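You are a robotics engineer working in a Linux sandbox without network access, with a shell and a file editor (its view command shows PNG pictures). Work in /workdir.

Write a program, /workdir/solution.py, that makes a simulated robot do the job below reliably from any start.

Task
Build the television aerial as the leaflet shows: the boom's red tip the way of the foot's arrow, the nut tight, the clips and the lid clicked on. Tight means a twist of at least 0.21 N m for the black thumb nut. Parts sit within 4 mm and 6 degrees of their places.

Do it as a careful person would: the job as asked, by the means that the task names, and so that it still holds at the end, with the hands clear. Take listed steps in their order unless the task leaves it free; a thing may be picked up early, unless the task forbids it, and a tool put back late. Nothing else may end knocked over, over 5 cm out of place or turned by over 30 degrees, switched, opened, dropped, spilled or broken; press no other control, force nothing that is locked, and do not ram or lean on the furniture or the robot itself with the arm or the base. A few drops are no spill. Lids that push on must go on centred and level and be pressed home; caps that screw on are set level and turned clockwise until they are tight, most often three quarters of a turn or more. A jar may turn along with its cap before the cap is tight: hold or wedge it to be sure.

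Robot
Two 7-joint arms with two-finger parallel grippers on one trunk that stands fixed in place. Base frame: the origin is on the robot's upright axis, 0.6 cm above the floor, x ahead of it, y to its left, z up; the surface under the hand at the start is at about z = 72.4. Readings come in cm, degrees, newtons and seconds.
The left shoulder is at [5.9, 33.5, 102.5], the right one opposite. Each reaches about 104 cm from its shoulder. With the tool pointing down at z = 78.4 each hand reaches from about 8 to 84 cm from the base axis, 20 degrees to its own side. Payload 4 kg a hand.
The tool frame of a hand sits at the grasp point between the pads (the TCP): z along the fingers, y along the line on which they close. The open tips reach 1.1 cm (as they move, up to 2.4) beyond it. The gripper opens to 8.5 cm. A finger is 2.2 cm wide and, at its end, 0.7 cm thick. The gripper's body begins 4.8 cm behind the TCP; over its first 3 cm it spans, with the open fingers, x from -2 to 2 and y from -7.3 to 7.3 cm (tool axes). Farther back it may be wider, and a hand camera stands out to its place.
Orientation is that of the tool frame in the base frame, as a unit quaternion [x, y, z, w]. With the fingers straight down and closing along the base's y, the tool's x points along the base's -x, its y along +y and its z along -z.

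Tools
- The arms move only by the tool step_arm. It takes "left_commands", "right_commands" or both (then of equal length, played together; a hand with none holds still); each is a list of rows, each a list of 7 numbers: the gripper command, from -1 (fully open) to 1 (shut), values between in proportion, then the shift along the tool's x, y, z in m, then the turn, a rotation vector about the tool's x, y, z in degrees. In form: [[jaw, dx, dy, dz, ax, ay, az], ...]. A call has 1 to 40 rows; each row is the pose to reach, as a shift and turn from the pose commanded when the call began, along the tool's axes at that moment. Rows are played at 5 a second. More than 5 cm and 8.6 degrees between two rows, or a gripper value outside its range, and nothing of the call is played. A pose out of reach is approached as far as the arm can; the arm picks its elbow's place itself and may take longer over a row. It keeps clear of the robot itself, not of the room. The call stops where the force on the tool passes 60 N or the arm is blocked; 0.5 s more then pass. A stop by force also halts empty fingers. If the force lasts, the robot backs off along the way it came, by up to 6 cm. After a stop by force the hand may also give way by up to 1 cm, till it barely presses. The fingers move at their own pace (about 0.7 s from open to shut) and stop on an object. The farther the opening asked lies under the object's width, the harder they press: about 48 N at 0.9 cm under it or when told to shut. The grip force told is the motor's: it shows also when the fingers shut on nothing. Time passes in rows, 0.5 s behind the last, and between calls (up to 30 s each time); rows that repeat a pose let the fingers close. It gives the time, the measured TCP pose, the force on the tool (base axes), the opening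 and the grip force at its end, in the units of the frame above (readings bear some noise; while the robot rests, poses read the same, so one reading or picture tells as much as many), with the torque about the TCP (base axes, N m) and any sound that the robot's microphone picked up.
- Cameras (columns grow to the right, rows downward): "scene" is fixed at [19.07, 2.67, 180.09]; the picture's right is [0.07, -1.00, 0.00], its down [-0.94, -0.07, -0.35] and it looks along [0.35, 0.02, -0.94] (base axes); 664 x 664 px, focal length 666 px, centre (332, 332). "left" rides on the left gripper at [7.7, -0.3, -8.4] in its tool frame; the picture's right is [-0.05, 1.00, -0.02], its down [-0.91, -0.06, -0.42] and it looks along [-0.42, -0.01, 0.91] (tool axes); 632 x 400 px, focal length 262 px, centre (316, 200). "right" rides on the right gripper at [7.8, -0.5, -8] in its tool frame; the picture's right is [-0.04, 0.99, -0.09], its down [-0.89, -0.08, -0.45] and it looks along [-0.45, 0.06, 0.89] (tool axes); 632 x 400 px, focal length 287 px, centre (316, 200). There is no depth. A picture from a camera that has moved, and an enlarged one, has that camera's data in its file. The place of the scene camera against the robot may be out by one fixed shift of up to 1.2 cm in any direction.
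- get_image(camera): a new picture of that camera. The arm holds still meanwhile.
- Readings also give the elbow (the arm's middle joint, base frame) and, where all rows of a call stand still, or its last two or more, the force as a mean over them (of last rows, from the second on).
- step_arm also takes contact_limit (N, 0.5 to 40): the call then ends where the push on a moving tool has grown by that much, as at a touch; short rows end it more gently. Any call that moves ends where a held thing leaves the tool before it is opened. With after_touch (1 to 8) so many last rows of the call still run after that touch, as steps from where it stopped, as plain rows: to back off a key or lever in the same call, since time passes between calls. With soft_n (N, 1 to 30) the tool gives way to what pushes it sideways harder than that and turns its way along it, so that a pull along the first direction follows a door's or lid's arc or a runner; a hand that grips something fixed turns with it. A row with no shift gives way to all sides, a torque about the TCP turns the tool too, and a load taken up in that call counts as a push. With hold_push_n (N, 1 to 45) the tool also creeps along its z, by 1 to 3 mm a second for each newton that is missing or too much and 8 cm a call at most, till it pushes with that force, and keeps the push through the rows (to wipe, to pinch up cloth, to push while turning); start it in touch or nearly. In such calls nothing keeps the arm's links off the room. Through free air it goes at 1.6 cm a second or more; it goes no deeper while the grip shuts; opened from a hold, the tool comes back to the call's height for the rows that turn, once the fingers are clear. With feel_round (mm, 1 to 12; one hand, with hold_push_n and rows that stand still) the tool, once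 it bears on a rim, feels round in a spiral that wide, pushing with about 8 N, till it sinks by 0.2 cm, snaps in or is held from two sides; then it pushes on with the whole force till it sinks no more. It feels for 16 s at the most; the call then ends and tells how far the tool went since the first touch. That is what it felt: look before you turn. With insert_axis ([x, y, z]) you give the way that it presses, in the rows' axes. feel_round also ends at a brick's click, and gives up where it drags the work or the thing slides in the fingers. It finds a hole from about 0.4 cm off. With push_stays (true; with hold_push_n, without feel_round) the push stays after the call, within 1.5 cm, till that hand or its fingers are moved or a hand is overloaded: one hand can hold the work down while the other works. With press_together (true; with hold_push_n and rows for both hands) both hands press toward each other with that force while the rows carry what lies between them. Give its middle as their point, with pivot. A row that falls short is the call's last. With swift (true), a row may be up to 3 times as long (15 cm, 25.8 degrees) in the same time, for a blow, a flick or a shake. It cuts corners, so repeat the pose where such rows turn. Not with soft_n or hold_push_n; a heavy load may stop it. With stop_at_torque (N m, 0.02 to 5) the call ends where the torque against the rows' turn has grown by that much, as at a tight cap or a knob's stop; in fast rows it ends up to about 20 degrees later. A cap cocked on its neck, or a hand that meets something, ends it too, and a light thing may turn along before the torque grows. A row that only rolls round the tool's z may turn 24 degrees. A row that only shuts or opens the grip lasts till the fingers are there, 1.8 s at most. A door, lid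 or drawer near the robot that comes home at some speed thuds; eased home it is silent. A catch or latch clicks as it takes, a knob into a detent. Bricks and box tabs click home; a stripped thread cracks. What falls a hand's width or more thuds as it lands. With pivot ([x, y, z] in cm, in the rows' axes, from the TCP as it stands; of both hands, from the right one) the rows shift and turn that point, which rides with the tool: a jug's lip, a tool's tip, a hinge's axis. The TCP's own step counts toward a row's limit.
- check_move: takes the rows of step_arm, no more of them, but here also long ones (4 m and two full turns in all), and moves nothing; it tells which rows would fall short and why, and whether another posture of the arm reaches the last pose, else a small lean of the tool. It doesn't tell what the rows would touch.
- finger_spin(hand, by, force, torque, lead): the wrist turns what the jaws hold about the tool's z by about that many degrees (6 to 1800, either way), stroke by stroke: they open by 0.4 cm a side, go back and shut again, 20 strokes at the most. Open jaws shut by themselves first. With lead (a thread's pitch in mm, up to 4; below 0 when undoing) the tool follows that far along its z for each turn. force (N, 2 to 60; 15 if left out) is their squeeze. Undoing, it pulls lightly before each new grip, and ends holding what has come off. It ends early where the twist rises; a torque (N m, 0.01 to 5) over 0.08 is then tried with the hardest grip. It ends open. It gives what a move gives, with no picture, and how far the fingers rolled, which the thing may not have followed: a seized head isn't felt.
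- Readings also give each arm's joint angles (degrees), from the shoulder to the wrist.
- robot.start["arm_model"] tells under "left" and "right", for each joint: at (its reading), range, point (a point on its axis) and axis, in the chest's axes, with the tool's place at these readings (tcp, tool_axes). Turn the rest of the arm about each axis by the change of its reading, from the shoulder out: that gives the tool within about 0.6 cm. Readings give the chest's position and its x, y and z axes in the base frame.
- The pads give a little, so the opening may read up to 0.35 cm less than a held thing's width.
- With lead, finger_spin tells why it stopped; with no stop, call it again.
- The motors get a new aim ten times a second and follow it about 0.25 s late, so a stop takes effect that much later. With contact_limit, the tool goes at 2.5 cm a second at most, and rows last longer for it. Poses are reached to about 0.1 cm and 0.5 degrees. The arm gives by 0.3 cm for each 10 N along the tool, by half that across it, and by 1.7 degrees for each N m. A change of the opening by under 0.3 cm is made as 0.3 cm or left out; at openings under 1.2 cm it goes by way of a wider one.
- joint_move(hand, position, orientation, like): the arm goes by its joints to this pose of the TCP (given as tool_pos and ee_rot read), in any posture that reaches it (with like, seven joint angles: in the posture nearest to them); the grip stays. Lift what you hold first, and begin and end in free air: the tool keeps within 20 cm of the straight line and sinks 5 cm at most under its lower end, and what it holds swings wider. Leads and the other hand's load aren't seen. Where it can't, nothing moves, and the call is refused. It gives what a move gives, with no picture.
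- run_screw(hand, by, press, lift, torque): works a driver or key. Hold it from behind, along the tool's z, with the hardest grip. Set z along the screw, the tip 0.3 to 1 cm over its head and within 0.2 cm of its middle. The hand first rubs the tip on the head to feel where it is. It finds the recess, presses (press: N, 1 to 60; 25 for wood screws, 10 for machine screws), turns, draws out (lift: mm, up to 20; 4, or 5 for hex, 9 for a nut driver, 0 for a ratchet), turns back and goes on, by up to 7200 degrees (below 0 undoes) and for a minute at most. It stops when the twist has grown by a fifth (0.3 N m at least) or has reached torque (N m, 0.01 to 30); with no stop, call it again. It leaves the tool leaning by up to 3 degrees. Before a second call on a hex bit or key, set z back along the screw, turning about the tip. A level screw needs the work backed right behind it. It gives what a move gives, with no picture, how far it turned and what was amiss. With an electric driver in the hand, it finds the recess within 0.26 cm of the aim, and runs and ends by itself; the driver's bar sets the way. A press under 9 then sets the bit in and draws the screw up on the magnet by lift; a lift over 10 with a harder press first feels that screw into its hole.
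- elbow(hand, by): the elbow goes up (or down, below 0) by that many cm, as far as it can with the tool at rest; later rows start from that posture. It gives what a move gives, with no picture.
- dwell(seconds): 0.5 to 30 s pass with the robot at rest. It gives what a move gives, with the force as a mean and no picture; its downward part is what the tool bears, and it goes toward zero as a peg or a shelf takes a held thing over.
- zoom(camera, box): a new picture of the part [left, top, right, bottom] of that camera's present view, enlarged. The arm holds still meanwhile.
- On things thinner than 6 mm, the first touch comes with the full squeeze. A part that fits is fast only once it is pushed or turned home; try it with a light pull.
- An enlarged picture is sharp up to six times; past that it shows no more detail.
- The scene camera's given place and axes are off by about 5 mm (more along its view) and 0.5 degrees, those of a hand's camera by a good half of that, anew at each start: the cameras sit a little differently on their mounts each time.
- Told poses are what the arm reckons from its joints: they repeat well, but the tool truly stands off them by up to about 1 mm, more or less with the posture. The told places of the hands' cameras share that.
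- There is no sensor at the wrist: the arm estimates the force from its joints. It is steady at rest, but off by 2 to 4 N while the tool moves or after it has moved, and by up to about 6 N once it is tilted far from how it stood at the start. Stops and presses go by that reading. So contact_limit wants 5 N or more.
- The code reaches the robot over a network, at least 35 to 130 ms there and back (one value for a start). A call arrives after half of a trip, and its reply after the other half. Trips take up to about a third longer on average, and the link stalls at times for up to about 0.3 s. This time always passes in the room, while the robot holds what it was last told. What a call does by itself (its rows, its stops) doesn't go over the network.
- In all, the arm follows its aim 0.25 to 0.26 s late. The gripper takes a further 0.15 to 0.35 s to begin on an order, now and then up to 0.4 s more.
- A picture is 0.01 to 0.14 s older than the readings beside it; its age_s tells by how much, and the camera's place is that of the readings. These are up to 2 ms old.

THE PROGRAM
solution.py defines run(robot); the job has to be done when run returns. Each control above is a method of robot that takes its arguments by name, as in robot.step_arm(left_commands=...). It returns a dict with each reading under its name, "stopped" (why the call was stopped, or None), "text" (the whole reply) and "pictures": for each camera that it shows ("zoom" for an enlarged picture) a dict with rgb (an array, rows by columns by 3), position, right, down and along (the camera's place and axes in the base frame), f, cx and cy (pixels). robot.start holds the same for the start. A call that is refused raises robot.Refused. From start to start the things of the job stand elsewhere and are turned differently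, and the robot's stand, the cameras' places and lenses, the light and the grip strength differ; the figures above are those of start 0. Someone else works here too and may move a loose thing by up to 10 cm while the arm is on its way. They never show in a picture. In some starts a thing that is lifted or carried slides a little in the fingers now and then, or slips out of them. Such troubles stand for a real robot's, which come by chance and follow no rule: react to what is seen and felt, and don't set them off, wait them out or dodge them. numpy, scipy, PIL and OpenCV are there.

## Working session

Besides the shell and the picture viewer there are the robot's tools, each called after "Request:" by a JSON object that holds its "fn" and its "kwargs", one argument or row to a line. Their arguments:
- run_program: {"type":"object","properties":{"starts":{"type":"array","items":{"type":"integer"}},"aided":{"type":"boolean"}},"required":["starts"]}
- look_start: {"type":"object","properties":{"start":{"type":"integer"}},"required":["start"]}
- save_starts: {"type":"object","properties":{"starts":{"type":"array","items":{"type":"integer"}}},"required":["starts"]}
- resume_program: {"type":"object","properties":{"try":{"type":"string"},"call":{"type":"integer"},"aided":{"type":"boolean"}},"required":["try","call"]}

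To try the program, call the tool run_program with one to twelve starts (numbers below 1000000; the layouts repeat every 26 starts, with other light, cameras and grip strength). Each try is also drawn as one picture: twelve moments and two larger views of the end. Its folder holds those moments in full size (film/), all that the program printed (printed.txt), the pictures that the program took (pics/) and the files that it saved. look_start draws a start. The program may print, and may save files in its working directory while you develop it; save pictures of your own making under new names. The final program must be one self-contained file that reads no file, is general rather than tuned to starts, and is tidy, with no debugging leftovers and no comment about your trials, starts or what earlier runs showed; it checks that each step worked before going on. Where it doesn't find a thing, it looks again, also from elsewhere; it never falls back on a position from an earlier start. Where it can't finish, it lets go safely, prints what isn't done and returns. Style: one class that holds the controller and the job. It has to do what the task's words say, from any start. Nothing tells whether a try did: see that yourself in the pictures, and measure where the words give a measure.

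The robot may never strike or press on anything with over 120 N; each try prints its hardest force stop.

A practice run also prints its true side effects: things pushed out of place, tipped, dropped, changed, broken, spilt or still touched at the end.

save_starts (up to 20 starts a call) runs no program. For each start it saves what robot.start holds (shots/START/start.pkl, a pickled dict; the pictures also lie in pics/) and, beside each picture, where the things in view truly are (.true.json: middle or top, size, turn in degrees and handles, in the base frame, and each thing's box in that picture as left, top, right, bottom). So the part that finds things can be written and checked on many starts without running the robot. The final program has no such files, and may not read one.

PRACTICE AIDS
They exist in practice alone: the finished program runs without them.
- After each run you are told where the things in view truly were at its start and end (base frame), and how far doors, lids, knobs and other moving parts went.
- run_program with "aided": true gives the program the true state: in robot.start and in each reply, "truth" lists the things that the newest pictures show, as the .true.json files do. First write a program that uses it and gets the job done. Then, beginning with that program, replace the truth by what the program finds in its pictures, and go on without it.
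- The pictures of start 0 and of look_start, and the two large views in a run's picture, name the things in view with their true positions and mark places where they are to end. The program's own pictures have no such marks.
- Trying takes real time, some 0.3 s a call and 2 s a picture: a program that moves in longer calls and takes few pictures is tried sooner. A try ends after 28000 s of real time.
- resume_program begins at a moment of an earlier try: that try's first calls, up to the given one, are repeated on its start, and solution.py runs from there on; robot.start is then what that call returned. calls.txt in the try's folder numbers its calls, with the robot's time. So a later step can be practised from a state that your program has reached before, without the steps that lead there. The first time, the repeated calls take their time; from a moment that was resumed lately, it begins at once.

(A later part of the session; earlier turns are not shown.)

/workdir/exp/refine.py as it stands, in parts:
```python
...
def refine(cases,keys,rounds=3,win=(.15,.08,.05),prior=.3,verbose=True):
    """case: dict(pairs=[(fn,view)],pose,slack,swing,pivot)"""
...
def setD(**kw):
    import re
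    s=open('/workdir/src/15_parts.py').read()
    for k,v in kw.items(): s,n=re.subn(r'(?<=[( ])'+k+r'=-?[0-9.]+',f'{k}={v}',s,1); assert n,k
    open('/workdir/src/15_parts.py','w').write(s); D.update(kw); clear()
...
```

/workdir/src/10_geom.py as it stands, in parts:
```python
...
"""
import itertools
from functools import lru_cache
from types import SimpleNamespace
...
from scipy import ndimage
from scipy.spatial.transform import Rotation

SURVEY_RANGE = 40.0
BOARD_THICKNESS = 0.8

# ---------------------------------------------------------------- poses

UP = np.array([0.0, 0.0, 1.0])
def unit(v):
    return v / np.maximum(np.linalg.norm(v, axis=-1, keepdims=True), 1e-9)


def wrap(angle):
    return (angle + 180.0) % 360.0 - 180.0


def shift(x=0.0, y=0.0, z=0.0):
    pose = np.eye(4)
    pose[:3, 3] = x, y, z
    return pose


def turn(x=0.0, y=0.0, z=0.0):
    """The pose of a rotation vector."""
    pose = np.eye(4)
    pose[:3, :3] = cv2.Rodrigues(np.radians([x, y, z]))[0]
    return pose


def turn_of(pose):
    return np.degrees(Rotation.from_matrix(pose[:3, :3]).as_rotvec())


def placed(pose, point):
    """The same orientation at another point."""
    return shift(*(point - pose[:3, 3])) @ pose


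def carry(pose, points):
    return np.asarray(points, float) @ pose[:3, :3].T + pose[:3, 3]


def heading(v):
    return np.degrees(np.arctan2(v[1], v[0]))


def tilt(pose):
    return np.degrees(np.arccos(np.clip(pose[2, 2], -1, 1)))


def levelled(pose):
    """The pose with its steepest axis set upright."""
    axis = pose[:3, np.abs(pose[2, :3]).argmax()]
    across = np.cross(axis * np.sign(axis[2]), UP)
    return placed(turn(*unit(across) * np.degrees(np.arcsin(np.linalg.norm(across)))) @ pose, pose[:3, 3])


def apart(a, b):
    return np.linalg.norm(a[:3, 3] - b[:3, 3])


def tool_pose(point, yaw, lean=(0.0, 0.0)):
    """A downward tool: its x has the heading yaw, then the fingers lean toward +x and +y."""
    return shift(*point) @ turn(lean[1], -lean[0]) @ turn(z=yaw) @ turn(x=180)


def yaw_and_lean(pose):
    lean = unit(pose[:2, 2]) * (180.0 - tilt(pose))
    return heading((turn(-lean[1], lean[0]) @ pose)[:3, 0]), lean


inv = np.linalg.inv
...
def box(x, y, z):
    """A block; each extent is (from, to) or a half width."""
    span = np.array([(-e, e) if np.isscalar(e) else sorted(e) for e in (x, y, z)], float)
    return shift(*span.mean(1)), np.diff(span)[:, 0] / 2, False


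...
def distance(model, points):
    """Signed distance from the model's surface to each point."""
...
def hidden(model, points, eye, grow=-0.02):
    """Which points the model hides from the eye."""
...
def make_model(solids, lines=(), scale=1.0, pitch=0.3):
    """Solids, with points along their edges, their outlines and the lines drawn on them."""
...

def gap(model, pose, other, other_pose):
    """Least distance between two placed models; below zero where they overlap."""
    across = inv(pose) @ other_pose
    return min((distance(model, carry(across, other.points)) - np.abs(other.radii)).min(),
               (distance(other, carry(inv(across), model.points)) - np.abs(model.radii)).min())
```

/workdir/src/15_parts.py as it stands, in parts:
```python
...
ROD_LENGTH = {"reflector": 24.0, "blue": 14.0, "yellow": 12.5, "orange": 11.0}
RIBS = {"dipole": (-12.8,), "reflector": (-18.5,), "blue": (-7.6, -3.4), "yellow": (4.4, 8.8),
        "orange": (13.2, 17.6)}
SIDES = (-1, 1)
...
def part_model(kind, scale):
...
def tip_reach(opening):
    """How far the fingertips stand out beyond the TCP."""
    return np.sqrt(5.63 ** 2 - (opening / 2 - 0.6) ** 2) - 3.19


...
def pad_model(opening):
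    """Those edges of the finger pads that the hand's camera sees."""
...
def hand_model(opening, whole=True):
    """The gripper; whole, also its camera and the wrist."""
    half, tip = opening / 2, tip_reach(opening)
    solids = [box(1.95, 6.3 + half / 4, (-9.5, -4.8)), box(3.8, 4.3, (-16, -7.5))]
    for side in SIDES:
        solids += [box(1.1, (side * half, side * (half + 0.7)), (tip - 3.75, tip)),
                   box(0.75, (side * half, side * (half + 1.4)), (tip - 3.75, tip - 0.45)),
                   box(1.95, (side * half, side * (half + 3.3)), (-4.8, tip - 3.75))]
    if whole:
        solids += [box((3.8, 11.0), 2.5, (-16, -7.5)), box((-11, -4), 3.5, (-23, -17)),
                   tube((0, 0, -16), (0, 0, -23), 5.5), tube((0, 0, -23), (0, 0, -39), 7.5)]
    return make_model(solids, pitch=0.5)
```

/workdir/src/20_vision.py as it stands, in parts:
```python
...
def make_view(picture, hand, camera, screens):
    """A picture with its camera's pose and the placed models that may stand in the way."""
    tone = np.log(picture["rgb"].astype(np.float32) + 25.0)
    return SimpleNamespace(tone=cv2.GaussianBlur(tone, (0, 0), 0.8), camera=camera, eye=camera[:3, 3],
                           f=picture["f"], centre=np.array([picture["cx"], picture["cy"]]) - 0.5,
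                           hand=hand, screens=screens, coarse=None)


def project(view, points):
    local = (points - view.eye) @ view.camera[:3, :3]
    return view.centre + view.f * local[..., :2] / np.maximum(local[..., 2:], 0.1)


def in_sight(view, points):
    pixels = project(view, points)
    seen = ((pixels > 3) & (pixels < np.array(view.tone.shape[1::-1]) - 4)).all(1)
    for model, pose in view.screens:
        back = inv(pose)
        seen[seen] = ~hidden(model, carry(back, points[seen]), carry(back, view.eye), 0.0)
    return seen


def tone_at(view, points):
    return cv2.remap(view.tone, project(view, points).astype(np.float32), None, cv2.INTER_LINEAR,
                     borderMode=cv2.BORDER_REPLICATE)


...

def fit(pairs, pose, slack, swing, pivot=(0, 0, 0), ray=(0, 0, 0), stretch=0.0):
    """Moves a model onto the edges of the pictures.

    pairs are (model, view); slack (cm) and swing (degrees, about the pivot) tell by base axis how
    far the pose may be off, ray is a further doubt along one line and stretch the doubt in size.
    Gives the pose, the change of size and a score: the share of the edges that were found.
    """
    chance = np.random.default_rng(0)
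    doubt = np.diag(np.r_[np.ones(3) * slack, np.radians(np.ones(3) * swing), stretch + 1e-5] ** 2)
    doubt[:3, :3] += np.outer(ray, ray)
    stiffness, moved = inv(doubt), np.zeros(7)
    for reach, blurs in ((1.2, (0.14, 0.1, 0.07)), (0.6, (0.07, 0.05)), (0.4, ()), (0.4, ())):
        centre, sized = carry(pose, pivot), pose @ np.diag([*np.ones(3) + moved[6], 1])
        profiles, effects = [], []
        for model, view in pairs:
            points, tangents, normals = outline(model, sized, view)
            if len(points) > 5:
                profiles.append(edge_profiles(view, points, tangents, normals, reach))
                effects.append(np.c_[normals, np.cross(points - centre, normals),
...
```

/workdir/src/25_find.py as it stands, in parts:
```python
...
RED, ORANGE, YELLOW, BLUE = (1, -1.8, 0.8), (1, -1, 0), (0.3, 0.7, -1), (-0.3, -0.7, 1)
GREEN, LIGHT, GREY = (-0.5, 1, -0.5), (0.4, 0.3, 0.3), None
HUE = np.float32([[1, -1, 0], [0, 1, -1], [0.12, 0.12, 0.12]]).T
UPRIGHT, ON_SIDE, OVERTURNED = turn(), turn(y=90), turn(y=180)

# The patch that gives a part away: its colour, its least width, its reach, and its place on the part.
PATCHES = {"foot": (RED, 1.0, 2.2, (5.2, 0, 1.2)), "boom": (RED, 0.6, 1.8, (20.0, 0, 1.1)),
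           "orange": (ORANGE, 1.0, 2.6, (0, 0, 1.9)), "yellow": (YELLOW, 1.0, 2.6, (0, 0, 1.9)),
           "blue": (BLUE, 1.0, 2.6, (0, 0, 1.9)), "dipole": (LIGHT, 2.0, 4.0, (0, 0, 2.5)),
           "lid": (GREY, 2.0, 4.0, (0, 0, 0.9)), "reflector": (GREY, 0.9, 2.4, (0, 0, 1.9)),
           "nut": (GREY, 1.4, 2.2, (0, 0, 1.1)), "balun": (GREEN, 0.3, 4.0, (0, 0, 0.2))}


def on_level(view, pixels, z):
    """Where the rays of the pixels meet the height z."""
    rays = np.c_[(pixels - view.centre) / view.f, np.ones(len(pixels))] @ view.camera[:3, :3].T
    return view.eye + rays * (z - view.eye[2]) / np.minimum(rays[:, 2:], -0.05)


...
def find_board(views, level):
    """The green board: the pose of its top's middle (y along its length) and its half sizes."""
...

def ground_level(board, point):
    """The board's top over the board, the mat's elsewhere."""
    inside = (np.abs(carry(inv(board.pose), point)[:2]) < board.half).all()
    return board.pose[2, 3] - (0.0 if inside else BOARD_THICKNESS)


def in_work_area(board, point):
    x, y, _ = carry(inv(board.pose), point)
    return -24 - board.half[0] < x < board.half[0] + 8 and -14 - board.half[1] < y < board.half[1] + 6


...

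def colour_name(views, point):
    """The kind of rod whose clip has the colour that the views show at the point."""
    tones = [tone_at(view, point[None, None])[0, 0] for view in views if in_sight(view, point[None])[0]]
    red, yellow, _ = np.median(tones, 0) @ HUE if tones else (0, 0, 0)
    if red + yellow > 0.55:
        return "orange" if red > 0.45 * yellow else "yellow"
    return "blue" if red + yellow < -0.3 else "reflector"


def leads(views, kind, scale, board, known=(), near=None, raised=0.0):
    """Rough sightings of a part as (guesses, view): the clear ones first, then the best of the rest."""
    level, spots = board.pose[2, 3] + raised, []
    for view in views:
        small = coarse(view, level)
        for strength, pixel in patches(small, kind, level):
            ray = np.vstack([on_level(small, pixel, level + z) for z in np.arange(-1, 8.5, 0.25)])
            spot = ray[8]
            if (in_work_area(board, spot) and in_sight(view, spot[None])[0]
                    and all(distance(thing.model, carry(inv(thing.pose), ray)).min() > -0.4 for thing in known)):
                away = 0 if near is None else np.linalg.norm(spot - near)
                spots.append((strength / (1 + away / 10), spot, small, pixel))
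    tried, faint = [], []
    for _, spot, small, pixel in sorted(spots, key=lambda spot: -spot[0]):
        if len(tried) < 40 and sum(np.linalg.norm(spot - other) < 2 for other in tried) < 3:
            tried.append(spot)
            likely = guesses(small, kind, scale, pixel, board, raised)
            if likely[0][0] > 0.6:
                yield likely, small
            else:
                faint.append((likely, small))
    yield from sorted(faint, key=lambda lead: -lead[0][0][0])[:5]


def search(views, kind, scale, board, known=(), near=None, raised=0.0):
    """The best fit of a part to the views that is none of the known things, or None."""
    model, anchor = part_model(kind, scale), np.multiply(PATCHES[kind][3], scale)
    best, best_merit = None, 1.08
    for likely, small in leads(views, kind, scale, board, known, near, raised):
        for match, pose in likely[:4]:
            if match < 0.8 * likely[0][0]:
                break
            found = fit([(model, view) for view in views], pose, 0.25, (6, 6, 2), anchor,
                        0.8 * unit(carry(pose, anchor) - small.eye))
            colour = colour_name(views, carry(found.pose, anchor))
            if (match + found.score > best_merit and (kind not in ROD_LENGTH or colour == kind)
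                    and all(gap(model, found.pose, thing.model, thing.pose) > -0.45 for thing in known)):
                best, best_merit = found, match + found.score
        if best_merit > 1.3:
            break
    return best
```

View /workdir/tmp/a.png

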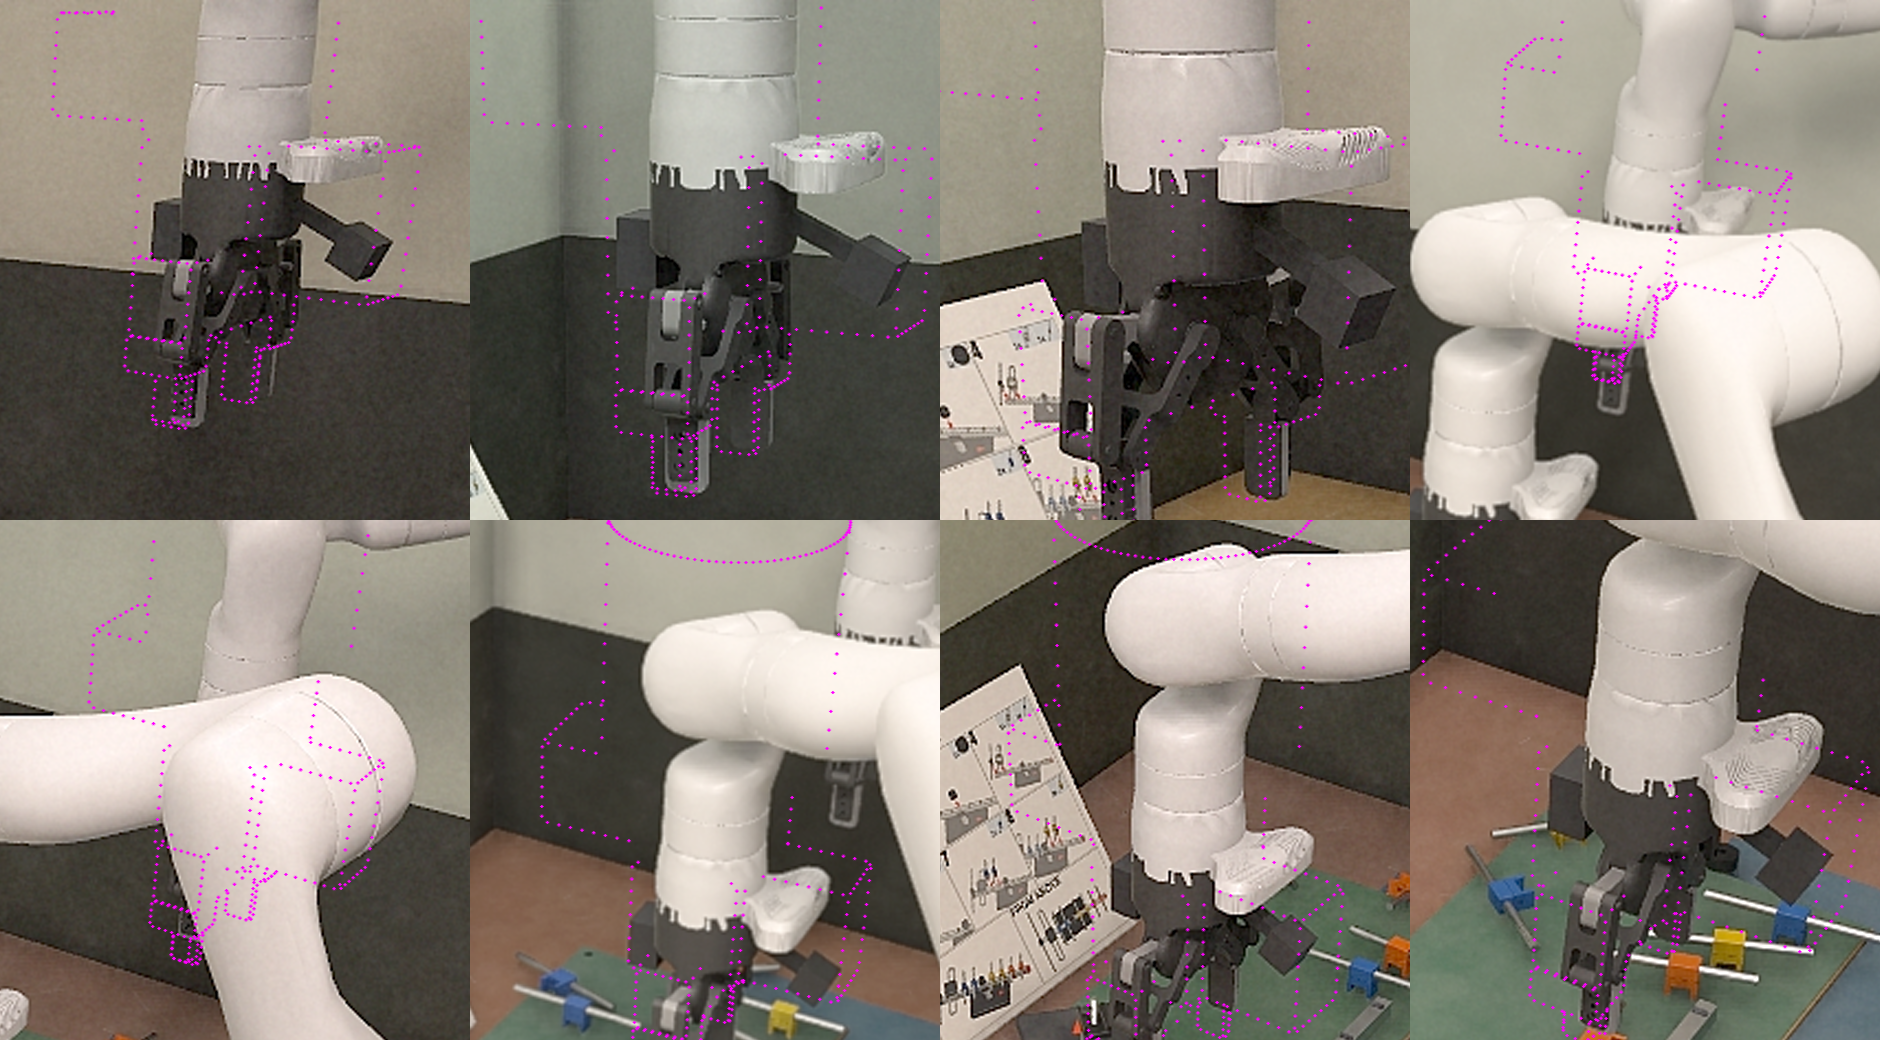

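```bash
cd /workdir && python - <<'E'
s=open('src/15_parts.py').read()
a=s.index('        solids += [box((3.8, 11.0)'); b=s.index('    return make_model(solids, pitch=0.5)')
s=s[:a]+'''        solids += [box((3.8, 11.0), 2.5, (-13, -7.3)), box((3.8, 7.2), 4.6, (-17.5, -13)),
                   box((-6.5, -3.8), 2.0, (-13.5, -9)), box(4.0, 4.0, (-26, -16)), box(5.0, 5.0, (-36, -26))]
'''+s[b:]
open('src/15_parts.py','w').write(s)

s=open('src/10_geom.py').read()
a=s.index('def gap(')
s=s[:a]+'''def joined(things, frame):
    """One model of several placed ones, in the given frame."""
    models, poses = [thing.model for thing in things], [inv(frame) @ thing.pose for thing in things]
    return SimpleNamespace(
        frames=np.vstack([pose @ model.frames for model, pose in zip(models, poses)]),
        points=np.vstack([carry(pose, model.points) for model, pose in zip(models, poses)]),
        tangents=np.vstack([model.tangents @ pose[:3, :3].T for model, pose in zip(models, poses)]),
        **{name: np.concatenate([vars(model)[name] for model in models]) for name in ("halves", "tubes", "radii")})


def body(model, pose):
    return SimpleNamespace(model=model, pose=pose)


def clearance(bodies, others, far=3.0):
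    """Least distance, up to far, between two groups of placed models; below zero where they overlap."""
    least = far
    for pair in itertools.product(bodies, others):
        for solid, probe in (pair, pair[::-1]):
            points = carry(inv(solid.pose) @ probe.pose, probe.model.points)
            low, high = solid.model.points.min(0), solid.model.points.max(0)
            near = np.maximum(low - points, points - high).max(1) < max(least, 0) + 1.5
            if near.any():
                least = min(least, (distance(solid.model, points[near]) - thickness(probe.model)[near]).min())
    return least


def thickness(model):
    """Wires are probed by their axes, stout cylinders by their rims."""
    return np.where(np.abs(model.radii) < 0.5, np.abs(model.radii), 0.0)


'''
s=s.replace("from scipy.spatial.transform import Rotation","from scipy.spatial.transform import Rotation, Slerp")
s=s.replace('''SURVEY_RANGE = 40.0
BOARD_THICKNESS = 0.8

''','')
open('src/10_geom.py','w').write(s)

s=open('src/20_vision.py').read()
s=s.replace('''    for model, pose in view.screens:
        back = inv(pose)
        seen[seen] = ~hidden(model,''','''    for screen in view.screens:
        back = inv(screen.pose)
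        seen[seen] = ~hidden(screen.model,''')
s=s.replace("stretch=0.0):","stretch=0.0, axes=np.eye(3)):")
s=s.replace("tell by base axis how\n    far","tell for each of the axes\n    how far")
s=s.replace("    doubt[:3, :3] += np.outer(ray, ray)\n","    for block in (doubt[:3, :3], doubt[3:6, 3:6]):\n        block[:] = axes @ block @ axes.T\n    doubt[:3, :3] += np.outer(ray, ray)\n")
s=s.replace('''def project(view''','''def screened(view, bodies):
    return SimpleNamespace(**{**vars(view), "screens": view.screens + list(bodies)})


def project(view''')
open('src/20_vision.py','w').write(s)

s=open('src/25_find.py').read()
s=s.replace("UPRIGHT, ON_SIDE","BOARD_THICKNESS, MAT_THICKNESS, MAT_DEPTH = 0.8, 0.5, 24.0\nUPRIGHT, ON_SIDE",1).replace("-24 - board.half[0]","-MAT_DEPTH - board.half[0]")
a=s.index('def colour_name'); b=s.index('def leads')
s=s[:a]+'''def has_colour(views, kind, point):
    """Whether the views show the colour of this kind of rod's clip at the point."""
    tones = [tone_at(view, point[None, None])[0, 0] for view in views if in_sight(view, point[None])[0]]
    if kind not in ROD_LENGTH or not tones:
        return True
    red, yellow, _ = np.median(tones, 0) @ HUE
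    warmth = red + yellow
    return {"orange": warmth > 0.45 and red > 0.35 * yellow, "yellow": warmth > 0.45 and red < 0.47 * yellow,
            "blue": warmth < -0.22, "reflector": -0.3 < warmth < 0.45}[kind]


'''+s[b:]
a=s.index('            found = fit([(model, view) for view in views], pose, 0.25'); b=s.index('                best, best_merit = found')
s=s[:a]+'''            own = [view for view in views if view.hand == small.hand]
            found = fit([(model, view) for view in own], pose, 0.25, tilt_doubt(kind, 6), anchor,
                        0.8 * unit(carry(pose, anchor) - small.eye))
            if (match + found.score > best_merit and has_colour(own, kind, carry(found.pose, anchor))
                    and clearance([body(model, found.pose)], known) > -0.45):
'''+s[b:]
s=s.replace('''def search(''','''def tilt_doubt(kind, angle):
    """The foot and the boom lie flat; the small parts may be propped up on something."""
    return (0.3, 0.3, 2) if kind in ("foot", "boom") else (angle, angle, 2)


def measure_foot(views, level):
    """Finds the foot when neither the kit's size nor the board's height is known: (pose, scale), or None."""
    everywhere = SimpleNamespace(pose=shift(z=level), half=np.array([200.0, 200.0]))
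    best, best_score = None, 0.6
    for likely, small in leads(views, "foot", 1.0, everywhere):
        own = [view for view in views if view.hand == small.hand]
        first = fit([(part_model("foot", 1.0), view) for view in own if view.eye is small.eye], likely[0][1], 0.4,
                    (0.1, 0.1, 2), ray=2.5 * unit(likely[0][1][:3, 3] - small.eye)).pose
        for scale in (0.92, 0.96, 1.0, 1.04, 1.08):
            found = fit([(part_model("foot", scale), view) for view in own],
                        placed(first, small.eye + scale * (first[:3, 3] - small.eye)), 0.15, (0.1, 0.1, 1),
                        ray=0.8 * unit(first[:3, 3] - small.eye), stretch=0.02)
            if found.score > best_score:
                best, best_score = (found.pose, scale * found.growth), found.score
        if best_score > 0.75:
            break
    return best


def search(''')
s=s.replace('''def ground_level''','''def find_wall(views, board):
    """How far beyond the board's right end the table ends at the dark wall."""
    beyond = np.arange(9, 25, 0.2)
    grid = np.stack(np.meshgrid(np.arange(-20, 10, 0.5), -board.half[1] - beyond,
                                -BOARD_THICKNESS - MAT_THICKNESS), -1)[:, :, 0]
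    points = carry(board.pose, grid)
    falls = sum(ndimage.gaussian_filter1d(tone_at(view, points).mean(2), 3, axis=0, order=1)
                * in_sight(view, points.reshape(-1, 3)).reshape(grid.shape[:2]) for view in views)
    return np.percentile(beyond[falls.argmin(0)], 30)


def ground_level''')
open('src/25_find.py','w').write(s)
E
cat > src/30_plan.py <<'E'
# ---------------------------------------------------------------- reach, paths and grips

SIDE_OF = {"left": 1, "right": -1}
OTHER = {"left": "right", "right": "left"}
WIDE_OPEN = 8.5


def arm_of(start, hand):
    """An arm's shoulder and the lengths of its links."""
    told = start["arm_model"][hand]
    joints = np.array([told["point"][1], told["point"][3], told["point"][5], told["tcp"]])
    upper, fore, wrist = np.linalg.norm(np.diff(joints, axis=0), axis=1)
    return SimpleNamespace(shoulder=joints[0] @ np.array(start["chest axes"]) + start["chest position"],
                           upper=upper, fore=fore, wrist=wrist, side=SIDE_OF[hand])


def posture(arm, tools):
    """How the arm stands, elbow up, at each of the tool poses; twist is the wrist's turn from its middle."""
    x, z = tools[..., :3, 0], tools[..., :3, 2]
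    out = tools[..., :3, 3] - arm.wrist * z - arm.shoulder
    reach = np.linalg.norm(out, axis=-1, keepdims=True)
    along = np.minimum((reach ** 2 + arm.upper ** 2 - arm.fore ** 2) / (2 * reach), arm.upper)
    elbow = unit(out) * along + unit(UP - out * out[..., 2:] / reach ** 2) * np.sqrt(arm.upper ** 2 - along ** 2)
    fore = unit(out - elbow)
    return SimpleNamespace(reach=reach[..., 0], elbow=arm.shoulder + elbow, inboard=-arm.side * heading(out.T),
                           bend=np.degrees(np.arccos(np.clip((fore * z).sum(-1), -1, 1))),
                           twist=np.degrees(np.arctan2((np.cross(x, fore) * z).sum(-1), (fore * x).sum(-1))))


def effort(arm, tools, most_lean=42.0):
    """What each of the tool poses costs the arm; infinite where it is out of reach."""
    stand = posture(arm, tools)
    lean = np.degrees(np.arccos(np.clip(-tools[..., 2, 2], -1, 1)))
    cost = ((lean / 25) ** 2 + ((stand.twist - 15 * arm.side) / 140) ** 4 + (stand.inboard / 60) ** 2
            + np.maximum(stand.reach - 62, 0) / 10)
    possible = ((lean < most_lean) & (np.abs(stand.twist) < 165) & (stand.bend > 8) & (stand.bend < 112)
                & (stand.reach > 27) & (stand.reach < arm.upper + arm.fore - 1.5) & (stand.inboard < 72))
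    return np.where(possible, cost, np.inf)


def sweep(arm, start, goal):
    """Poses along the straight line, the wrist turning the way round that its range allows."""
    (yaw, lean), (last_yaw, last_lean) = yaw_and_lean(start), yaw_and_lean(goal)
    twist = posture(arm, goal).twist - posture(arm, start).twist
    swing = twist + wrap(last_yaw - yaw - twist)
    count = 2 + int(max(apart(start, goal) / 2, abs(swing) / 6, np.linalg.norm(last_lean - lean) / 6))
    return [tool_pose(start[:3, 3] + u * (goal - start)[:3, 3], yaw + u * swing, lean + u * (last_lean - lean))
            for u in np.linspace(0, 1, count)]


def paced(path, stride):
    """One pose a row along the path, easing in and out."""
    path = np.array(path)
    turns = Rotation.from_matrix(path[:, :3, :3])
    rows = np.maximum(np.linalg.norm(np.diff(path[:, :3, 3], axis=0), axis=1) / stride,
                      np.degrees((turns[1:] * turns[:-1].inv()).magnitude()) / 8.0)
    marks = np.r_[0, np.cumsum(rows + 1e-6)]
    speeds = np.r_[0.4, np.ones(int(marks[-1] + 0.2)), 0.6, 0.3] if marks[-1] > 1 else np.ones(1)
    at = np.minimum(np.cumsum(speeds) / speeds.sum(), 1) * marks[-1]
    poses = np.tile(np.eye(4), (len(at), 1, 1))
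    poses[:, :3, :3] = Slerp(marks, turns)(at).as_matrix()
    poses[:, :3, 3] = np.transpose([np.interp(at, marks, path[:, axis, 3]) for axis in range(3)])
    return poses


@lru_cache(maxsize=None)
def grips(kind, scale):
    """The ways to hold a part: tool poses in its frame, each with the width between the pads and a cost."""
    found = []

    def add(point, facing, width, depths, cost=0.0, pitches=range(-40, 41, 10), flips=(0, 180)):
        for pitch, flip, (rank, depth) in itertools.product(pitches, flips, enumerate(depths)):
            pose = (shift(*np.multiply(point, scale)) @ facing @ turn(x=180) @ turn(y=pitch) @ turn(z=flip)
                    @ shift(z=depth * scale - tip_reach(width * scale)))
            found.append((pose, width * scale, cost + 0.35 * rank ** 2))

    crosswise = turn(z=90)
    if kind in ROD_LENGTH:
        add((0, 0, 2.35), crosswise, 1.58, (0.6, 0.3))
        for out, side, roll in itertools.product((2.7, 3.5, 4.4, 5.3, 6.2), SIDES, range(0, 360, 9)):
            if out < ROD_LENGTH[kind] / 2 - 0.7:
                add((0, side * out, 2.35), turn(y=roll) @ crosswise, 0.76, (0.8, 0.5, 0.35), 0.3 * out,
                    range(-36, 37, 12))
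    elif kind == "dipole":
        add((0, 0, 2.5), crosswise, 4.0, (0.8, 0.4))
        for y in (-5.5, -3.8, 3.8, 5.5):
            add((0, y, 2.5), crosswise, 3.0, (0.9,), 0.6 * abs(y))
    elif kind == "foot":
        add((0, 0, 5.7), UPRIGHT, 2.42, (1.2,))
    elif kind == "boom":
        for x, flip in itertools.product((-5.5, -3.4, 3.4, 5.5), (0, 180)):
            add((x, 0, 0.75), UPRIGHT, 1.49, (0.4, 0.1), 0.4 * abs(x) + 2.0 * ((x > 0) == (flip == 0)), flips=[flip])
    elif kind == "nut":
        for yaw in range(0, 180, 15):
            add((0, 0, 1.2), turn(z=yaw), 2.8, (0.65, 0.4))
    elif kind == "lid":
        add((0, 0, 0.9), crosswise, 4.56, (0.5, 0.25))
        add((0, 0, 0.9), UPRIGHT, 5.16, (0.5, 0.25), 0.3)
    else:
        add((0, 0, 1.1), UPRIGHT, 1.4, (0.4, 0.25))
        add((0, 0, 1.1), crosswise, 1.3, (0.4, 0.25), 1.0)
    poses, widths, costs = (np.array(column) for column in zip(*found))
    return SimpleNamespace(poses=poses, widths=widths, costs=costs)


def alike(kind):
    """The turns after which a part fits its seat just the same."""
    return [turn(z=yaw) for yaw in range(0, 360, {"foot": 360, "boom": 360, "nut": 30}.get(kind, 180))]


def misfit(kind, pose, seat):
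    """How far a part is from its seat: the shift in the seat's axes, and the angle."""
    off = inv(seat) @ pose
    angle = tilt(off) if kind == "nut" else min(np.linalg.norm(turn_of(off @ same)) for same in alike(kind))
    return off[:3, 3], angle


E
cat > src/40_job.py <<'E'
# ---------------------------------------------------------------- the controller and the job

ROUGH_LEVEL = 73.5
STAND_OFF = 6.5
SEEN = 0.58

# The leaflet's steps: the part, what it goes on, its seat there, and how far above the seat it enters.
STEPS = [("boom", "foot", (0, 0, 5.5), 2.6), ("nut", "foot", (0, 0, 7.0), 1.1),
         *[(kind, "boom", (RIBS[kind][0], 0, 0.45), 1.1) for kind in ("dipole", "reflector")],
         ("balun", "dipole", (0, 0, 1.93), 1.4), ("lid", "dipole", (0, 0, 2.8), 0.6),
         *[(kind, "boom", (x, 0, 0.45), 1.1) for kind in ("blue", "yellow", "orange") for x in RIBS[kind]]]


class AerialBuilder:
    """Drives the robot through the leaflet's steps. A step that goes wrong raises RuntimeError and is tried again."""

    def __init__(self, robot):
        self.robot, self.last = robot, dict(robot.start)
        self.arms = {hand: arm_of(robot.start, hand) for hand in SIDE_OF}
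        self.opening = dict.fromkeys(SIDE_OF, WIDE_OPEN)
        self.mount_error = {hand: np.eye(4) for hand in SIDE_OF}
        self.held = {}
        self.things, self.reserved = [], []
        self.board = self.site = self.scale = self.room = None
        self.clicks = 0

    # ------------------------------------------------------------ readings and moves

    def call(self, name, **arguments):
        try:
            reply = getattr(self.robot, name)(**arguments)
        except self.robot.Refused as refusal:
            raise RuntimeError(f"{name} was refused: {refusal}") from refusal
        self.last.update(reply)
        self.clicks += any(sound in str(reply.get("heard")) for sound in ("snap", "click"))
        for hand, thing in self.held.items():
            thing.pose = self.pose(hand) @ inv(thing.grip)
        return reply

    def pose(self, hand):
        pose = shift(*self.last[f"{hand}_tool_pos"])
        pose[:3, :3] = Rotation.from_quat(self.last[f"{hand}_ee_rot"]).as_matrix()
        return pose

    def width(self, hand):
        return self.last[f"{hand}_width"]

    def push(self, hand):
        return self.last[f"{hand}_contact_force"][2]

    def play(self, hand, rows, **options):
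        """Plays rows of shifts (cm) and turns; tells whether the call was stopped."""
        jaw = np.clip(1 - 2 * self.opening[hand] / WIDE_OPEN, -1, 1)
        rows = np.c_[np.full(len(rows), jaw), np.multiply(rows, [0.01] * 3 + [1] * 3)].round(6)
        reply = self.call("step_arm", **{f"{hand}_commands": rows.tolist()}, **options)
        if hand in self.held and self.width(hand) < min(0.4, self.held[hand].width / 2):
            raise RuntimeError(f"the {self.held.pop(hand).kind} slipped out of the fingers")
        return bool(reply["stopped"])

    def follow(self, hand, path, stride=4.0, **options):
        """Moves the tool along the poses; tells whether it was stopped."""
        poses = paced([self.pose(hand), *path], stride)
        for chunk in np.array_split(poses, -(-len(poses) // 21)):
            steps = inv(self.pose(hand)) @ chunk
            if np.linalg.norm(steps[0, :3, 3]) > 4.9 or np.linalg.norm(turn_of(steps[0])) > 8.4:
                steps = [*paced([np.eye(4), steps[0]], stride), *steps[1:]]
            if self.play(hand, [[*step[:3, 3], *turn_of(step)] for step in steps], **options):
                return True
        return False

    def settle(self, hand, goal):
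        """Takes out what a move has left of the way to the goal."""
        for _ in range(3):
            if apart(self.pose(hand), goal) > 0.04 or np.linalg.norm(turn_of(inv(goal) @ self.pose(hand))) > 0.4:
                self.follow(hand, [goal], 1.5)

    def feel(self, hand, goal, force=6.0, stride=0.35):
        """Moves gently to the goal or to a touch; tells how much of the way is left."""
        self.follow(hand, [goal], stride, contact_limit=force)
        return apart(self.pose(hand), goal)

    def jaws(self, hand, opening):
        if abs(opening - self.opening[hand]) > 0.05:
            self.opening[hand] = opening
            self.play(hand, np.zeros((2, 6)))

    def back_off(self, hand, way=STAND_OFF):
        self.follow(hand, [self.pose(hand) @ shift(z=-way)], 2.0)

    # ------------------------------------------------------------ keeping clear

    def floor(self, sunk=0.0):
        return body(self.room.floor, self.board.pose @ shift(z=-BOARD_THICKNESS - sunk))

    def hand_body(self, hand):
        return body(hand_model(round(self.width(hand), 1)), self.pose(hand))

    def obstacles(self, hand, *apart_from):
        things = [thing for thing in self.things if all(thing is not one for one in (self.held.get(hand), *apart_from))]
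        return things + [self.room] * (self.room is not None)

    def load(self, hand, tool):
        """The hand and what it holds, with the tool at the given pose."""
        bodies = [body(self.hand_body(hand).model, tool)]
        if hand in self.held:
            bodies.append(body(self.held[hand].model, tool @ inv(self.held[hand].grip)))
        return bodies

    def lifted(self, hand, path):
        """The path raised just over all that is in its way, or None if no height will do."""
        others = self.obstacles(hand) + [self.hand_body(OTHER[hand])]
        if self.board is not None:
            others += [self.board, self.floor()]
        ends = [clearance(self.load(hand, pose), others) for pose in (path[0], path[-1])]
        margin, heights = np.clip(min(ends) - 0.2, 0.6, 1.8), []
        for pose in path[1:-1]:
            lift = next((lift for lift in np.arange(0, 20, 1.5)
                         if clearance(self.load(hand, shift(z=lift) @ pose), others, margin) >= margin), None)
            if lift is None:
                return None
            heights.append(pose[2, 3] + lift)
        heights = np.r_[path[0][2, 3], heights, path[-1][2, 3]]
        raised = np.where(heights > [pose[2, 3] for pose in path], heights, 0)
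        heights = np.maximum(heights, ndimage.maximum_filter1d(raised, 5))
        heights = np.minimum(np.maximum.accumulate(heights), np.maximum.accumulate(heights[::-1])[::-1])
        return [shift(z=z - pose[2, 3]) @ pose for z, pose in zip(heights, path)] + [path[-1]]

    def travel(self, hand, goal):
        """Takes the hand through free air to the goal, turning in mid-table where there is no room for it."""
        arm, start = self.arms[hand], self.pose(hand)
        middle = np.r_[48.0, 14.0 * arm.side, max(start[2, 3], goal[2, 3])]
        for stops in ([], [placed(start, middle), placed(goal, middle)]):
            stops = [start, *stops, goal]
            path = self.lifted(hand, [pose for a, b in zip(stops, stops[1:]) for pose in sweep(arm, a, b)])
            if path is not None:
                break
        else:
            raise RuntimeError(f"no free way for the {hand} hand")
        if self.follow(hand, path, 3.0 if hand in self.held else 4.5) or apart(self.pose(hand), goal) > 2.0:
            raise RuntimeError(f"the {hand} hand was held up on its way")

    def park(self, hand):
        goal = tool_pose((40, 42, 103) if hand == "left" else (62, -29, 104), 0)
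        if apart(self.pose(hand), goal) > 3:
            self.travel(hand, goal)

    # ------------------------------------------------------------ looking

    def view(self, hand, picture):
        camera = shift(*picture["position"])
        camera[:3, :3] = Rotation.from_matrix(np.c_[picture["right"], picture["down"], picture["along"]]).as_matrix()
        fingers = body(hand_model(round(self.width(hand), 1), False), self.pose(hand))
        return make_view(picture, hand, camera @ self.mount_error[hand], [fingers, self.hand_body(OTHER[hand])])

    def zoom(self, hand, corner, size):
        return self.call("zoom", camera=hand, box=np.r_[corner, corner + size].astype(int).tolist())["pictures"]["zoom"]

    def sharp_view(self, hand):
        """The camera's whole view, put together from four enlarged quarters."""
        whole = self.call("get_image", camera=hand)["pictures"][hand]["rgb"]
        height, width = whole.shape[0] // 2, whole.shape[1] // 2
        rgb = np.zeros((4 * height, 4 * width, 3), np.float32)
        for x, y in ((width, height), (0, height), (width, 0), (0, 0)):
            quarter = self.zoom(hand, np.array([x, y]), (width, height))
            gain = whole[y:y + height, x:x + width].mean((0, 1)) / quarter["rgb"].mean((0, 1))
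            rgb[2 * y:2 * (y + height), 2 * x:2 * (x + width)] = np.minimum(quarter["rgb"] * gain, 255)
        return self.view(hand, {**quarter, "rgb": rgb})

    def close_views(self, hand, point, span):
        """The camera's view, and an enlarged one that takes in the span round the point."""
        wide = self.view(hand, self.call("get_image", camera=hand)["pictures"][hand])
        whole = np.array(wide.tone.shape[1::-1])
        size = whole * np.clip(span * wide.f / np.linalg.norm(point - wide.eye) / whole[1], 0.2, 0.7)
        corner = np.clip(project(wide, point) - size / 2, 0, whole - size)
        return [wide, self.view(hand, self.zoom(hand, corner, size))]

    def calibrate(self, hand):
        """Finds how the camera really sits on the hand, from the finger pads at three openings."""
        side, pairs = SIDE_OF[hand], []
        self.travel(hand, tool_pose((40, 12 * side, ROUGH_LEVEL + 13), -90 * side))
        for opening in (2.0, 5.0, WIDE_OPEN):
            self.jaws(hand, opening)
            view = self.sharp_view(hand)
            view.screens = []
            pairs.append((pad_model(self.width(hand)), view))
        tool = self.pose(hand)
        found = max((fit(pairs, tool @ shift(z=z), 0.3, 0.3, carry(inv(tool), view.eye)) for z in (0, -0.4, 0.4)),
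                    key=lambda found: found.score)
        if found.score > 0.75:
            self.mount_error[hand] = inv(view.camera) @ tool @ inv(found.pose) @ view.camera

    def overlook(self, hand, x, y, yaw=0.0):
        self.travel(hand, tool_pose((x, y, ROUGH_LEVEL + 30), yaw, (8 + x / 7, 0)))
        self.jaws(hand, WIDE_OPEN)
        return self.sharp_view(hand)

    def survey(self, offset=0.0):
        """Views of the whole table from above."""
        views = []
        for hand, inner, outer in (("right", -8, -29), ("left", 14, 36)):
            self.park(OTHER[hand])
            for x, y in ((36, (inner + outer) / 2), (54, inner), (71, inner), (71, outer), (54, outer)):
                views.append(self.overlook(hand, x - offset, y + offset, -4 * offset))
        return views

    def take_stock(self):
        """Measures the kit's size, the board and the room round it, and finds the parts."""
        for offset in (0.0, 4.0):
            views = self.survey(offset)
            foot = measure_foot(views, ROUGH_LEVEL)
            if foot is not None:
                break
        else:
            raise RuntimeError("the foot is nowhere to be seen")
        self.scale = round(foot[1], 3)
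        board = self.board = find_board(views, foot[0][2, 3])
        depth, length = board.half
        board.model = make_model([box(depth, length, (-BOARD_THICKNESS, 0))], pitch=1.0)
        wall = -length - find_wall(views, board)
        leaflet, leaflet_size, _ = box((0, 10), 29, (0, 29))
        solids = [box(100, (wall - 20, wall), (-5, 100)), box((-14, 50), (length + 4.5, 90), (-5, 11.5)),
                  (shift(depth + 2, 0, -1.3) @ turn(y=17) @ leaflet, leaflet_size, False)]
        self.room = body(make_model(solids, pitch=3.0), board.pose)
        self.room.floor = make_model([box(100, 100, (-20, 0))], pitch=30.0)
        self.site = placed(board.pose, carry(board.pose, (-depth - 12.5, 0, -BOARD_THICKNESS))) @ turn(z=90)
        self.site = self.site @ shift((3.0 - self.site[1, 3]) / self.site[1, 0])
        boom = search(views, "boom", self.scale, board)
        if boom is not None:
            growth = fit([(part_model("boom", self.scale), view) for view in views], boom.pose, 0.2, 0.2, stretch=0.01)
            self.scale = round(self.scale * (1 + 2 * growth.growth) / 3, 3)
        self.add("foot", foot[0])
        self.find_missing(views)

    def add(self, kind, pose):
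        self.things.append(SimpleNamespace(kind=kind, model=part_model(kind, self.scale), pose=pose, built=False))

    def of_kind(self, kind):
        return [thing for thing in self.things if thing.kind == kind]

    def missing(self):
        return [kind for kind in PATCHES for _ in range(len(RIBS.get(kind, [0])) - len(self.of_kind(kind)))]

    def find_missing(self, views, near=None):
        for kind in self.missing():
            found = search(views, kind, self.scale, self.board, self.things, near)
            if found is not None:
                self.add(kind, found.pose)

    def forget(self, thing):
        self.things = [other for other in self.things if other is not thing]

    def hunt(self, kind, near=None):
        """Looks for a missing part: from above where it was last, then all over the table."""
        if near is not None:
            hand = "left" if near[1] > 3 else "right"
            self.park(OTHER[hand])
            x, y = np.clip(near[0] - 4, 36, 70), np.clip(near[1], -23, 40)
            self.find_missing([self.overlook(hand, x, y + step) for step in (-6, 8)], near)
        for offset in (0.0, 4.0):
            if kind in self.missing():
                self.find_missing(self.survey(offset), near)
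        if kind in self.missing():
            raise RuntimeError(f"the {kind} is nowhere to be seen")

    def refit(self, thing, views, slack=0.25, angle=3.0):
        """Corrects a thing's pose; tells whether the views show it there, or None if they can't tell."""
        others = [other for other in self.things if other is not thing and apart(other.pose, thing.pose) < 25]
        anchor = np.multiply(PATCHES[thing.kind][3], (0, 0, self.scale))
        pairs = [(thing.model, screened(view, others)) for view in views]
        found = fit(pairs, thing.pose, slack, tilt_doubt(thing.kind, angle), anchor)
        if found.count < 40:
            return None
        if found.score > SEEN:
            thing.pose = found.pose
        return found.score > SEEN

    def refit_held(self, hand, views):
        """Measures how the held thing sits between the pads now."""
        thing, tool = self.held[hand], self.pose(hand)
        pinch = carry(thing.grip, (0, 0, tip_reach(thing.width) - 0.6))
        roll = 4.0 if thing.width < 1 else 0.5
        found = max((fit([(thing.model, view) for view in views], thing.pose, (slack, 0.05, slack),
                         (roll, 12 * slack, 0.5), pinch, axes=tool[:3, :3]) for slack in (0.15, 0.6)),
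                    key=lambda found: round(found.score, 2))
        if found.score < SEEN:
            raise RuntimeError(f"the {thing.kind} has shifted in the fingers")
        thing.pose, thing.grip = found.pose, inv(found.pose) @ tool

    def refit_aerial(self, views, point):
        """Corrects the pose of all that is built so far, which may have slid on the mat."""
        built = [thing for thing in self.things if thing.built]
        frame = shift(*point)
        pairs = [(joined(built, frame), screened(view, self.held.values())) for view in views]
        found = fit(pairs, frame, (0.35, 0.35, 0.08), (0.1, 0.1, 1.5))
        if found.score < SEEN:
            raise RuntimeError("the aerial has been moved")
        for thing in built:
            thing.pose = found.pose @ inv(frame) @ thing.pose

    # ------------------------------------------------------------ taking and putting down

    def room_for(self, thing, pose, grip, opening):
        """How clear of everything the hand stays on its way in to a grip on the thing at the pose."""
        lowest = carry(pose, thing.model.points)[:, 2].min()
        sunk = np.clip(self.board.pose[2, 3] - BOARD_THICKNESS - lowest, 0, MAT_THICKNESS)
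        dent = np.clip(self.board.pose[2, 3] - lowest, 0, 0.3) * (lowest > self.board.pose[2, 3] - 0.4)
        hands = [body(hand_model(round(opening, 1)), pose @ grip @ shift(z=-back)) for back in (0, 1.5, 4)]
        ground = [self.floor(sunk), body(self.board.model, self.board.pose @ shift(z=-dent))]
        if clearance(hands[:1], ground, 0.15) < 0.15 or clearance(hands[:1], [body(thing.model, pose)], 0.1) < 0.1:
            return -1.0
        return clearance(hands, self.obstacles(None, thing), 1.0)

    def plan_grip(self, thing, onward, suits=None, hands=SIDE_OF):
        """The best grip on a loose thing as (hand, index, opening), or None.

        onward(hand) gives each grip's cost for what is to follow; suits(hand, index) has the last word.
        """
        ways, best, least = grips(thing.kind, self.scale), None, np.inf
        options = [(cost, hand, index) for hand in hands for index, cost in enumerate(
            ways.costs + effort(self.arms[hand], thing.pose @ ways.poses) + onward(hand)) if cost < np.inf]
        for cost, hand, index in sorted(options):
            if cost >= least:
                break
            for play, toll in ((1.5, 0.0), (0.9, 0.6)):
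                opening = ways.widths[index] + play
                room = self.room_for(thing, thing.pose, ways.poses[index], opening)
                total = cost + toll + 4 * (1 - room) ** 2
                if room > 0.1 and total < least and (suits is None or suits(hand, index)):
                    best, least = (hand, index, opening), total
        return best

    def close_on(self, hand, thing, index, opening):
        """Goes in from the stand-off, shuts the fingers and checks what they have."""
        ways = grips(thing.kind, self.scale)
        goal, width = thing.pose @ ways.poses[index], ways.widths[index]
        self.jaws(hand, opening)
        self.settle(hand, goal @ shift(z=-2.8))
        if self.follow(hand, [goal], 0.45, contact_limit=6.0):
            self.back_off(hand, 0.3)
        if apart(self.pose(hand), goal) > 0.55:
            raise RuntimeError(f"the fingers met something over the {thing.kind}")
        self.jaws(hand, 0.0)
        if not -0.4 < self.width(hand) - width < 0.3:
            self.jaws(hand, opening)
            raise RuntimeError(f"the fingers missed the {thing.kind}")
        off = inv(goal) @ self.pose(hand)
        thing.grip, thing.width = ways.poses[index] @ shift(off[0, 3], 0, off[2, 3]), width

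    def take(self, thing, plan):
        """Looks closely at a loose thing and grips it as plan() says; gives the hand."""
        for _ in range(4):
            choice = plan()
            if choice is None:
                raise RuntimeError(f"no way to grip the {thing.kind}")
            hand, index, opening = choice
            grip = grips(thing.kind, self.scale).poses[index]
            if apart(self.pose(hand), thing.pose @ grip @ shift(z=-STAND_OFF)) > 1.5 or _ == 0:
                self.park(OTHER[hand])
            self.travel(hand, thing.pose @ grip @ shift(z=-STAND_OFF))
            self.jaws(hand, WIDE_OPEN)
            self.inspect(hand, thing)
            if self.room_for(thing, thing.pose, grip, opening) > 0.05:
                self.close_on(hand, thing, index, opening)
                self.held[hand] = thing
                return hand
        raise RuntimeError(f"no room for the fingers at the {thing.kind}")

    def inspect(self, hand, thing):
        """Checks from close by that a loose thing and its neighbours are where they were."""
        size = min(np.ptp(thing.model.points, axis=0).max() + 3, 14)
        point = carry(thing.pose, (0, 0, 1.5))
        views = self.close_views(hand, point, size)
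        lost = [] if self.refit(thing, views) else [thing]
        for other in self.things:
            if other is not thing and not other.built and clearance([other], [thing], 5) < 5:
                self.refit(other, views[:1], 0.15, 2.0)
        if lost:
            self.forget(thing)
            self.hunt(thing.kind, point)
            raise RuntimeError(f"the {thing.kind} had been moved")

    def lift(self, hand, height=4.0):
        self.follow(hand, [shift(z=height) @ self.pose(hand)], 1.2)

    def let_go(self, hand, play=1.2):
        thing = self.held.pop(hand)
        self.jaws(hand, max(self.width(hand), thing.width) + play)
        self.back_off(hand)

    def set_down(self, hand, pose):
        goal = pose @ inv(self.held[hand].pose) @ self.pose(hand)
        self.travel(hand, shift(z=2.5) @ goal)
        self.feel(hand, shift(z=-0.15) @ goal)
        self.let_go(hand)

    def free_place(self, hand):
        """A pose for the held thing on the board or the mat, clear of the others and easy to reach."""
        thing, arm, (depth, length) = self.held[hand], self.arms[hand], self.board.half
        flat = placed(inv(self.board.pose) @ levelled(thing.pose), np.zeros(3))
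        flat = shift(z=-carry(flat, thing.model.points)[:, 2].min()) @ flat
        yaws = [0, *(np.arange(0, 360, 45) - heading(flat[:3, 1]))]
        spots = np.array([shift(x, y, -BOARD_THICKNESS * (x < -depth)) @ turn(z=yaw) @ flat for yaw in yaws
                          for x in np.arange(2.5 - depth - MAT_DEPTH, depth, 2.5) for y in np.arange(-36, 37, 3)])
        poses = self.board.pose @ spots
        costs = (effort(arm, poses @ thing.grip) + np.linalg.norm((poses - thing.pose)[:, :3, 3], axis=1) / 25
                 + np.linalg.norm((poses - thing.pose)[:, :3, 1], axis=1) / 2)
        others = self.obstacles(hand) + self.reserved + [self.building_room()] * (thing.kind != "boom")
        for margin in (3.5, 1.5):
            for index in np.argsort(costs)[:np.isfinite(costs).sum()]:
                x, y, _ = carry(spots[index], thing.model.points).T
                on_mat = 1 - depth - MAT_DEPTH < x.min() and x.max() < -depth - 1
                if (np.abs(y).max() < length - 1 and (on_mat or np.abs(x).max() < depth - 0.5)
                        and clearance([body(thing.model, poses[index])], others, margin) >= margin
                        and self.room_for(thing, poses[index], thing.grip, thing.width + 1.5) > 0.8):
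                    return poses[index]
        raise RuntimeError(f"no free place for the {thing.kind}")

    def building_room(self):
        return body(make_model([box(23, 11, (0, 12))], scale=self.scale, pitch=1.0), self.site)

    def move_aside(self, thing, depth=0):
        plan = functools.partial(self.plan_grip, thing, lambda hand: 0.0)
        self.uncover(thing, plan, depth)
        hand = self.take(thing, plan)
        self.lift(hand)
        self.set_down(hand, self.free_place(hand))

    def uncover(self, thing, plan, depth=0):
        """Moves away what lies over a thing, and then its nearest neighbours till the fingers have room."""
        loose = [other for other in self.things if other is not thing and not other.built and other.kind != "foot"]
        rising = [body(thing.model, shift(z=z) @ thing.pose) for z in np.arange(0.6, 3.1, 0.4)]
        for other in sorted(loose, key=lambda other: clearance(rising, [other], 4)):
            room = clearance(rising, [other], 4)
            if depth < 2 and (room < -0.25 or room < 4 and plan() is None):
                self.move_aside(other, depth + 1)

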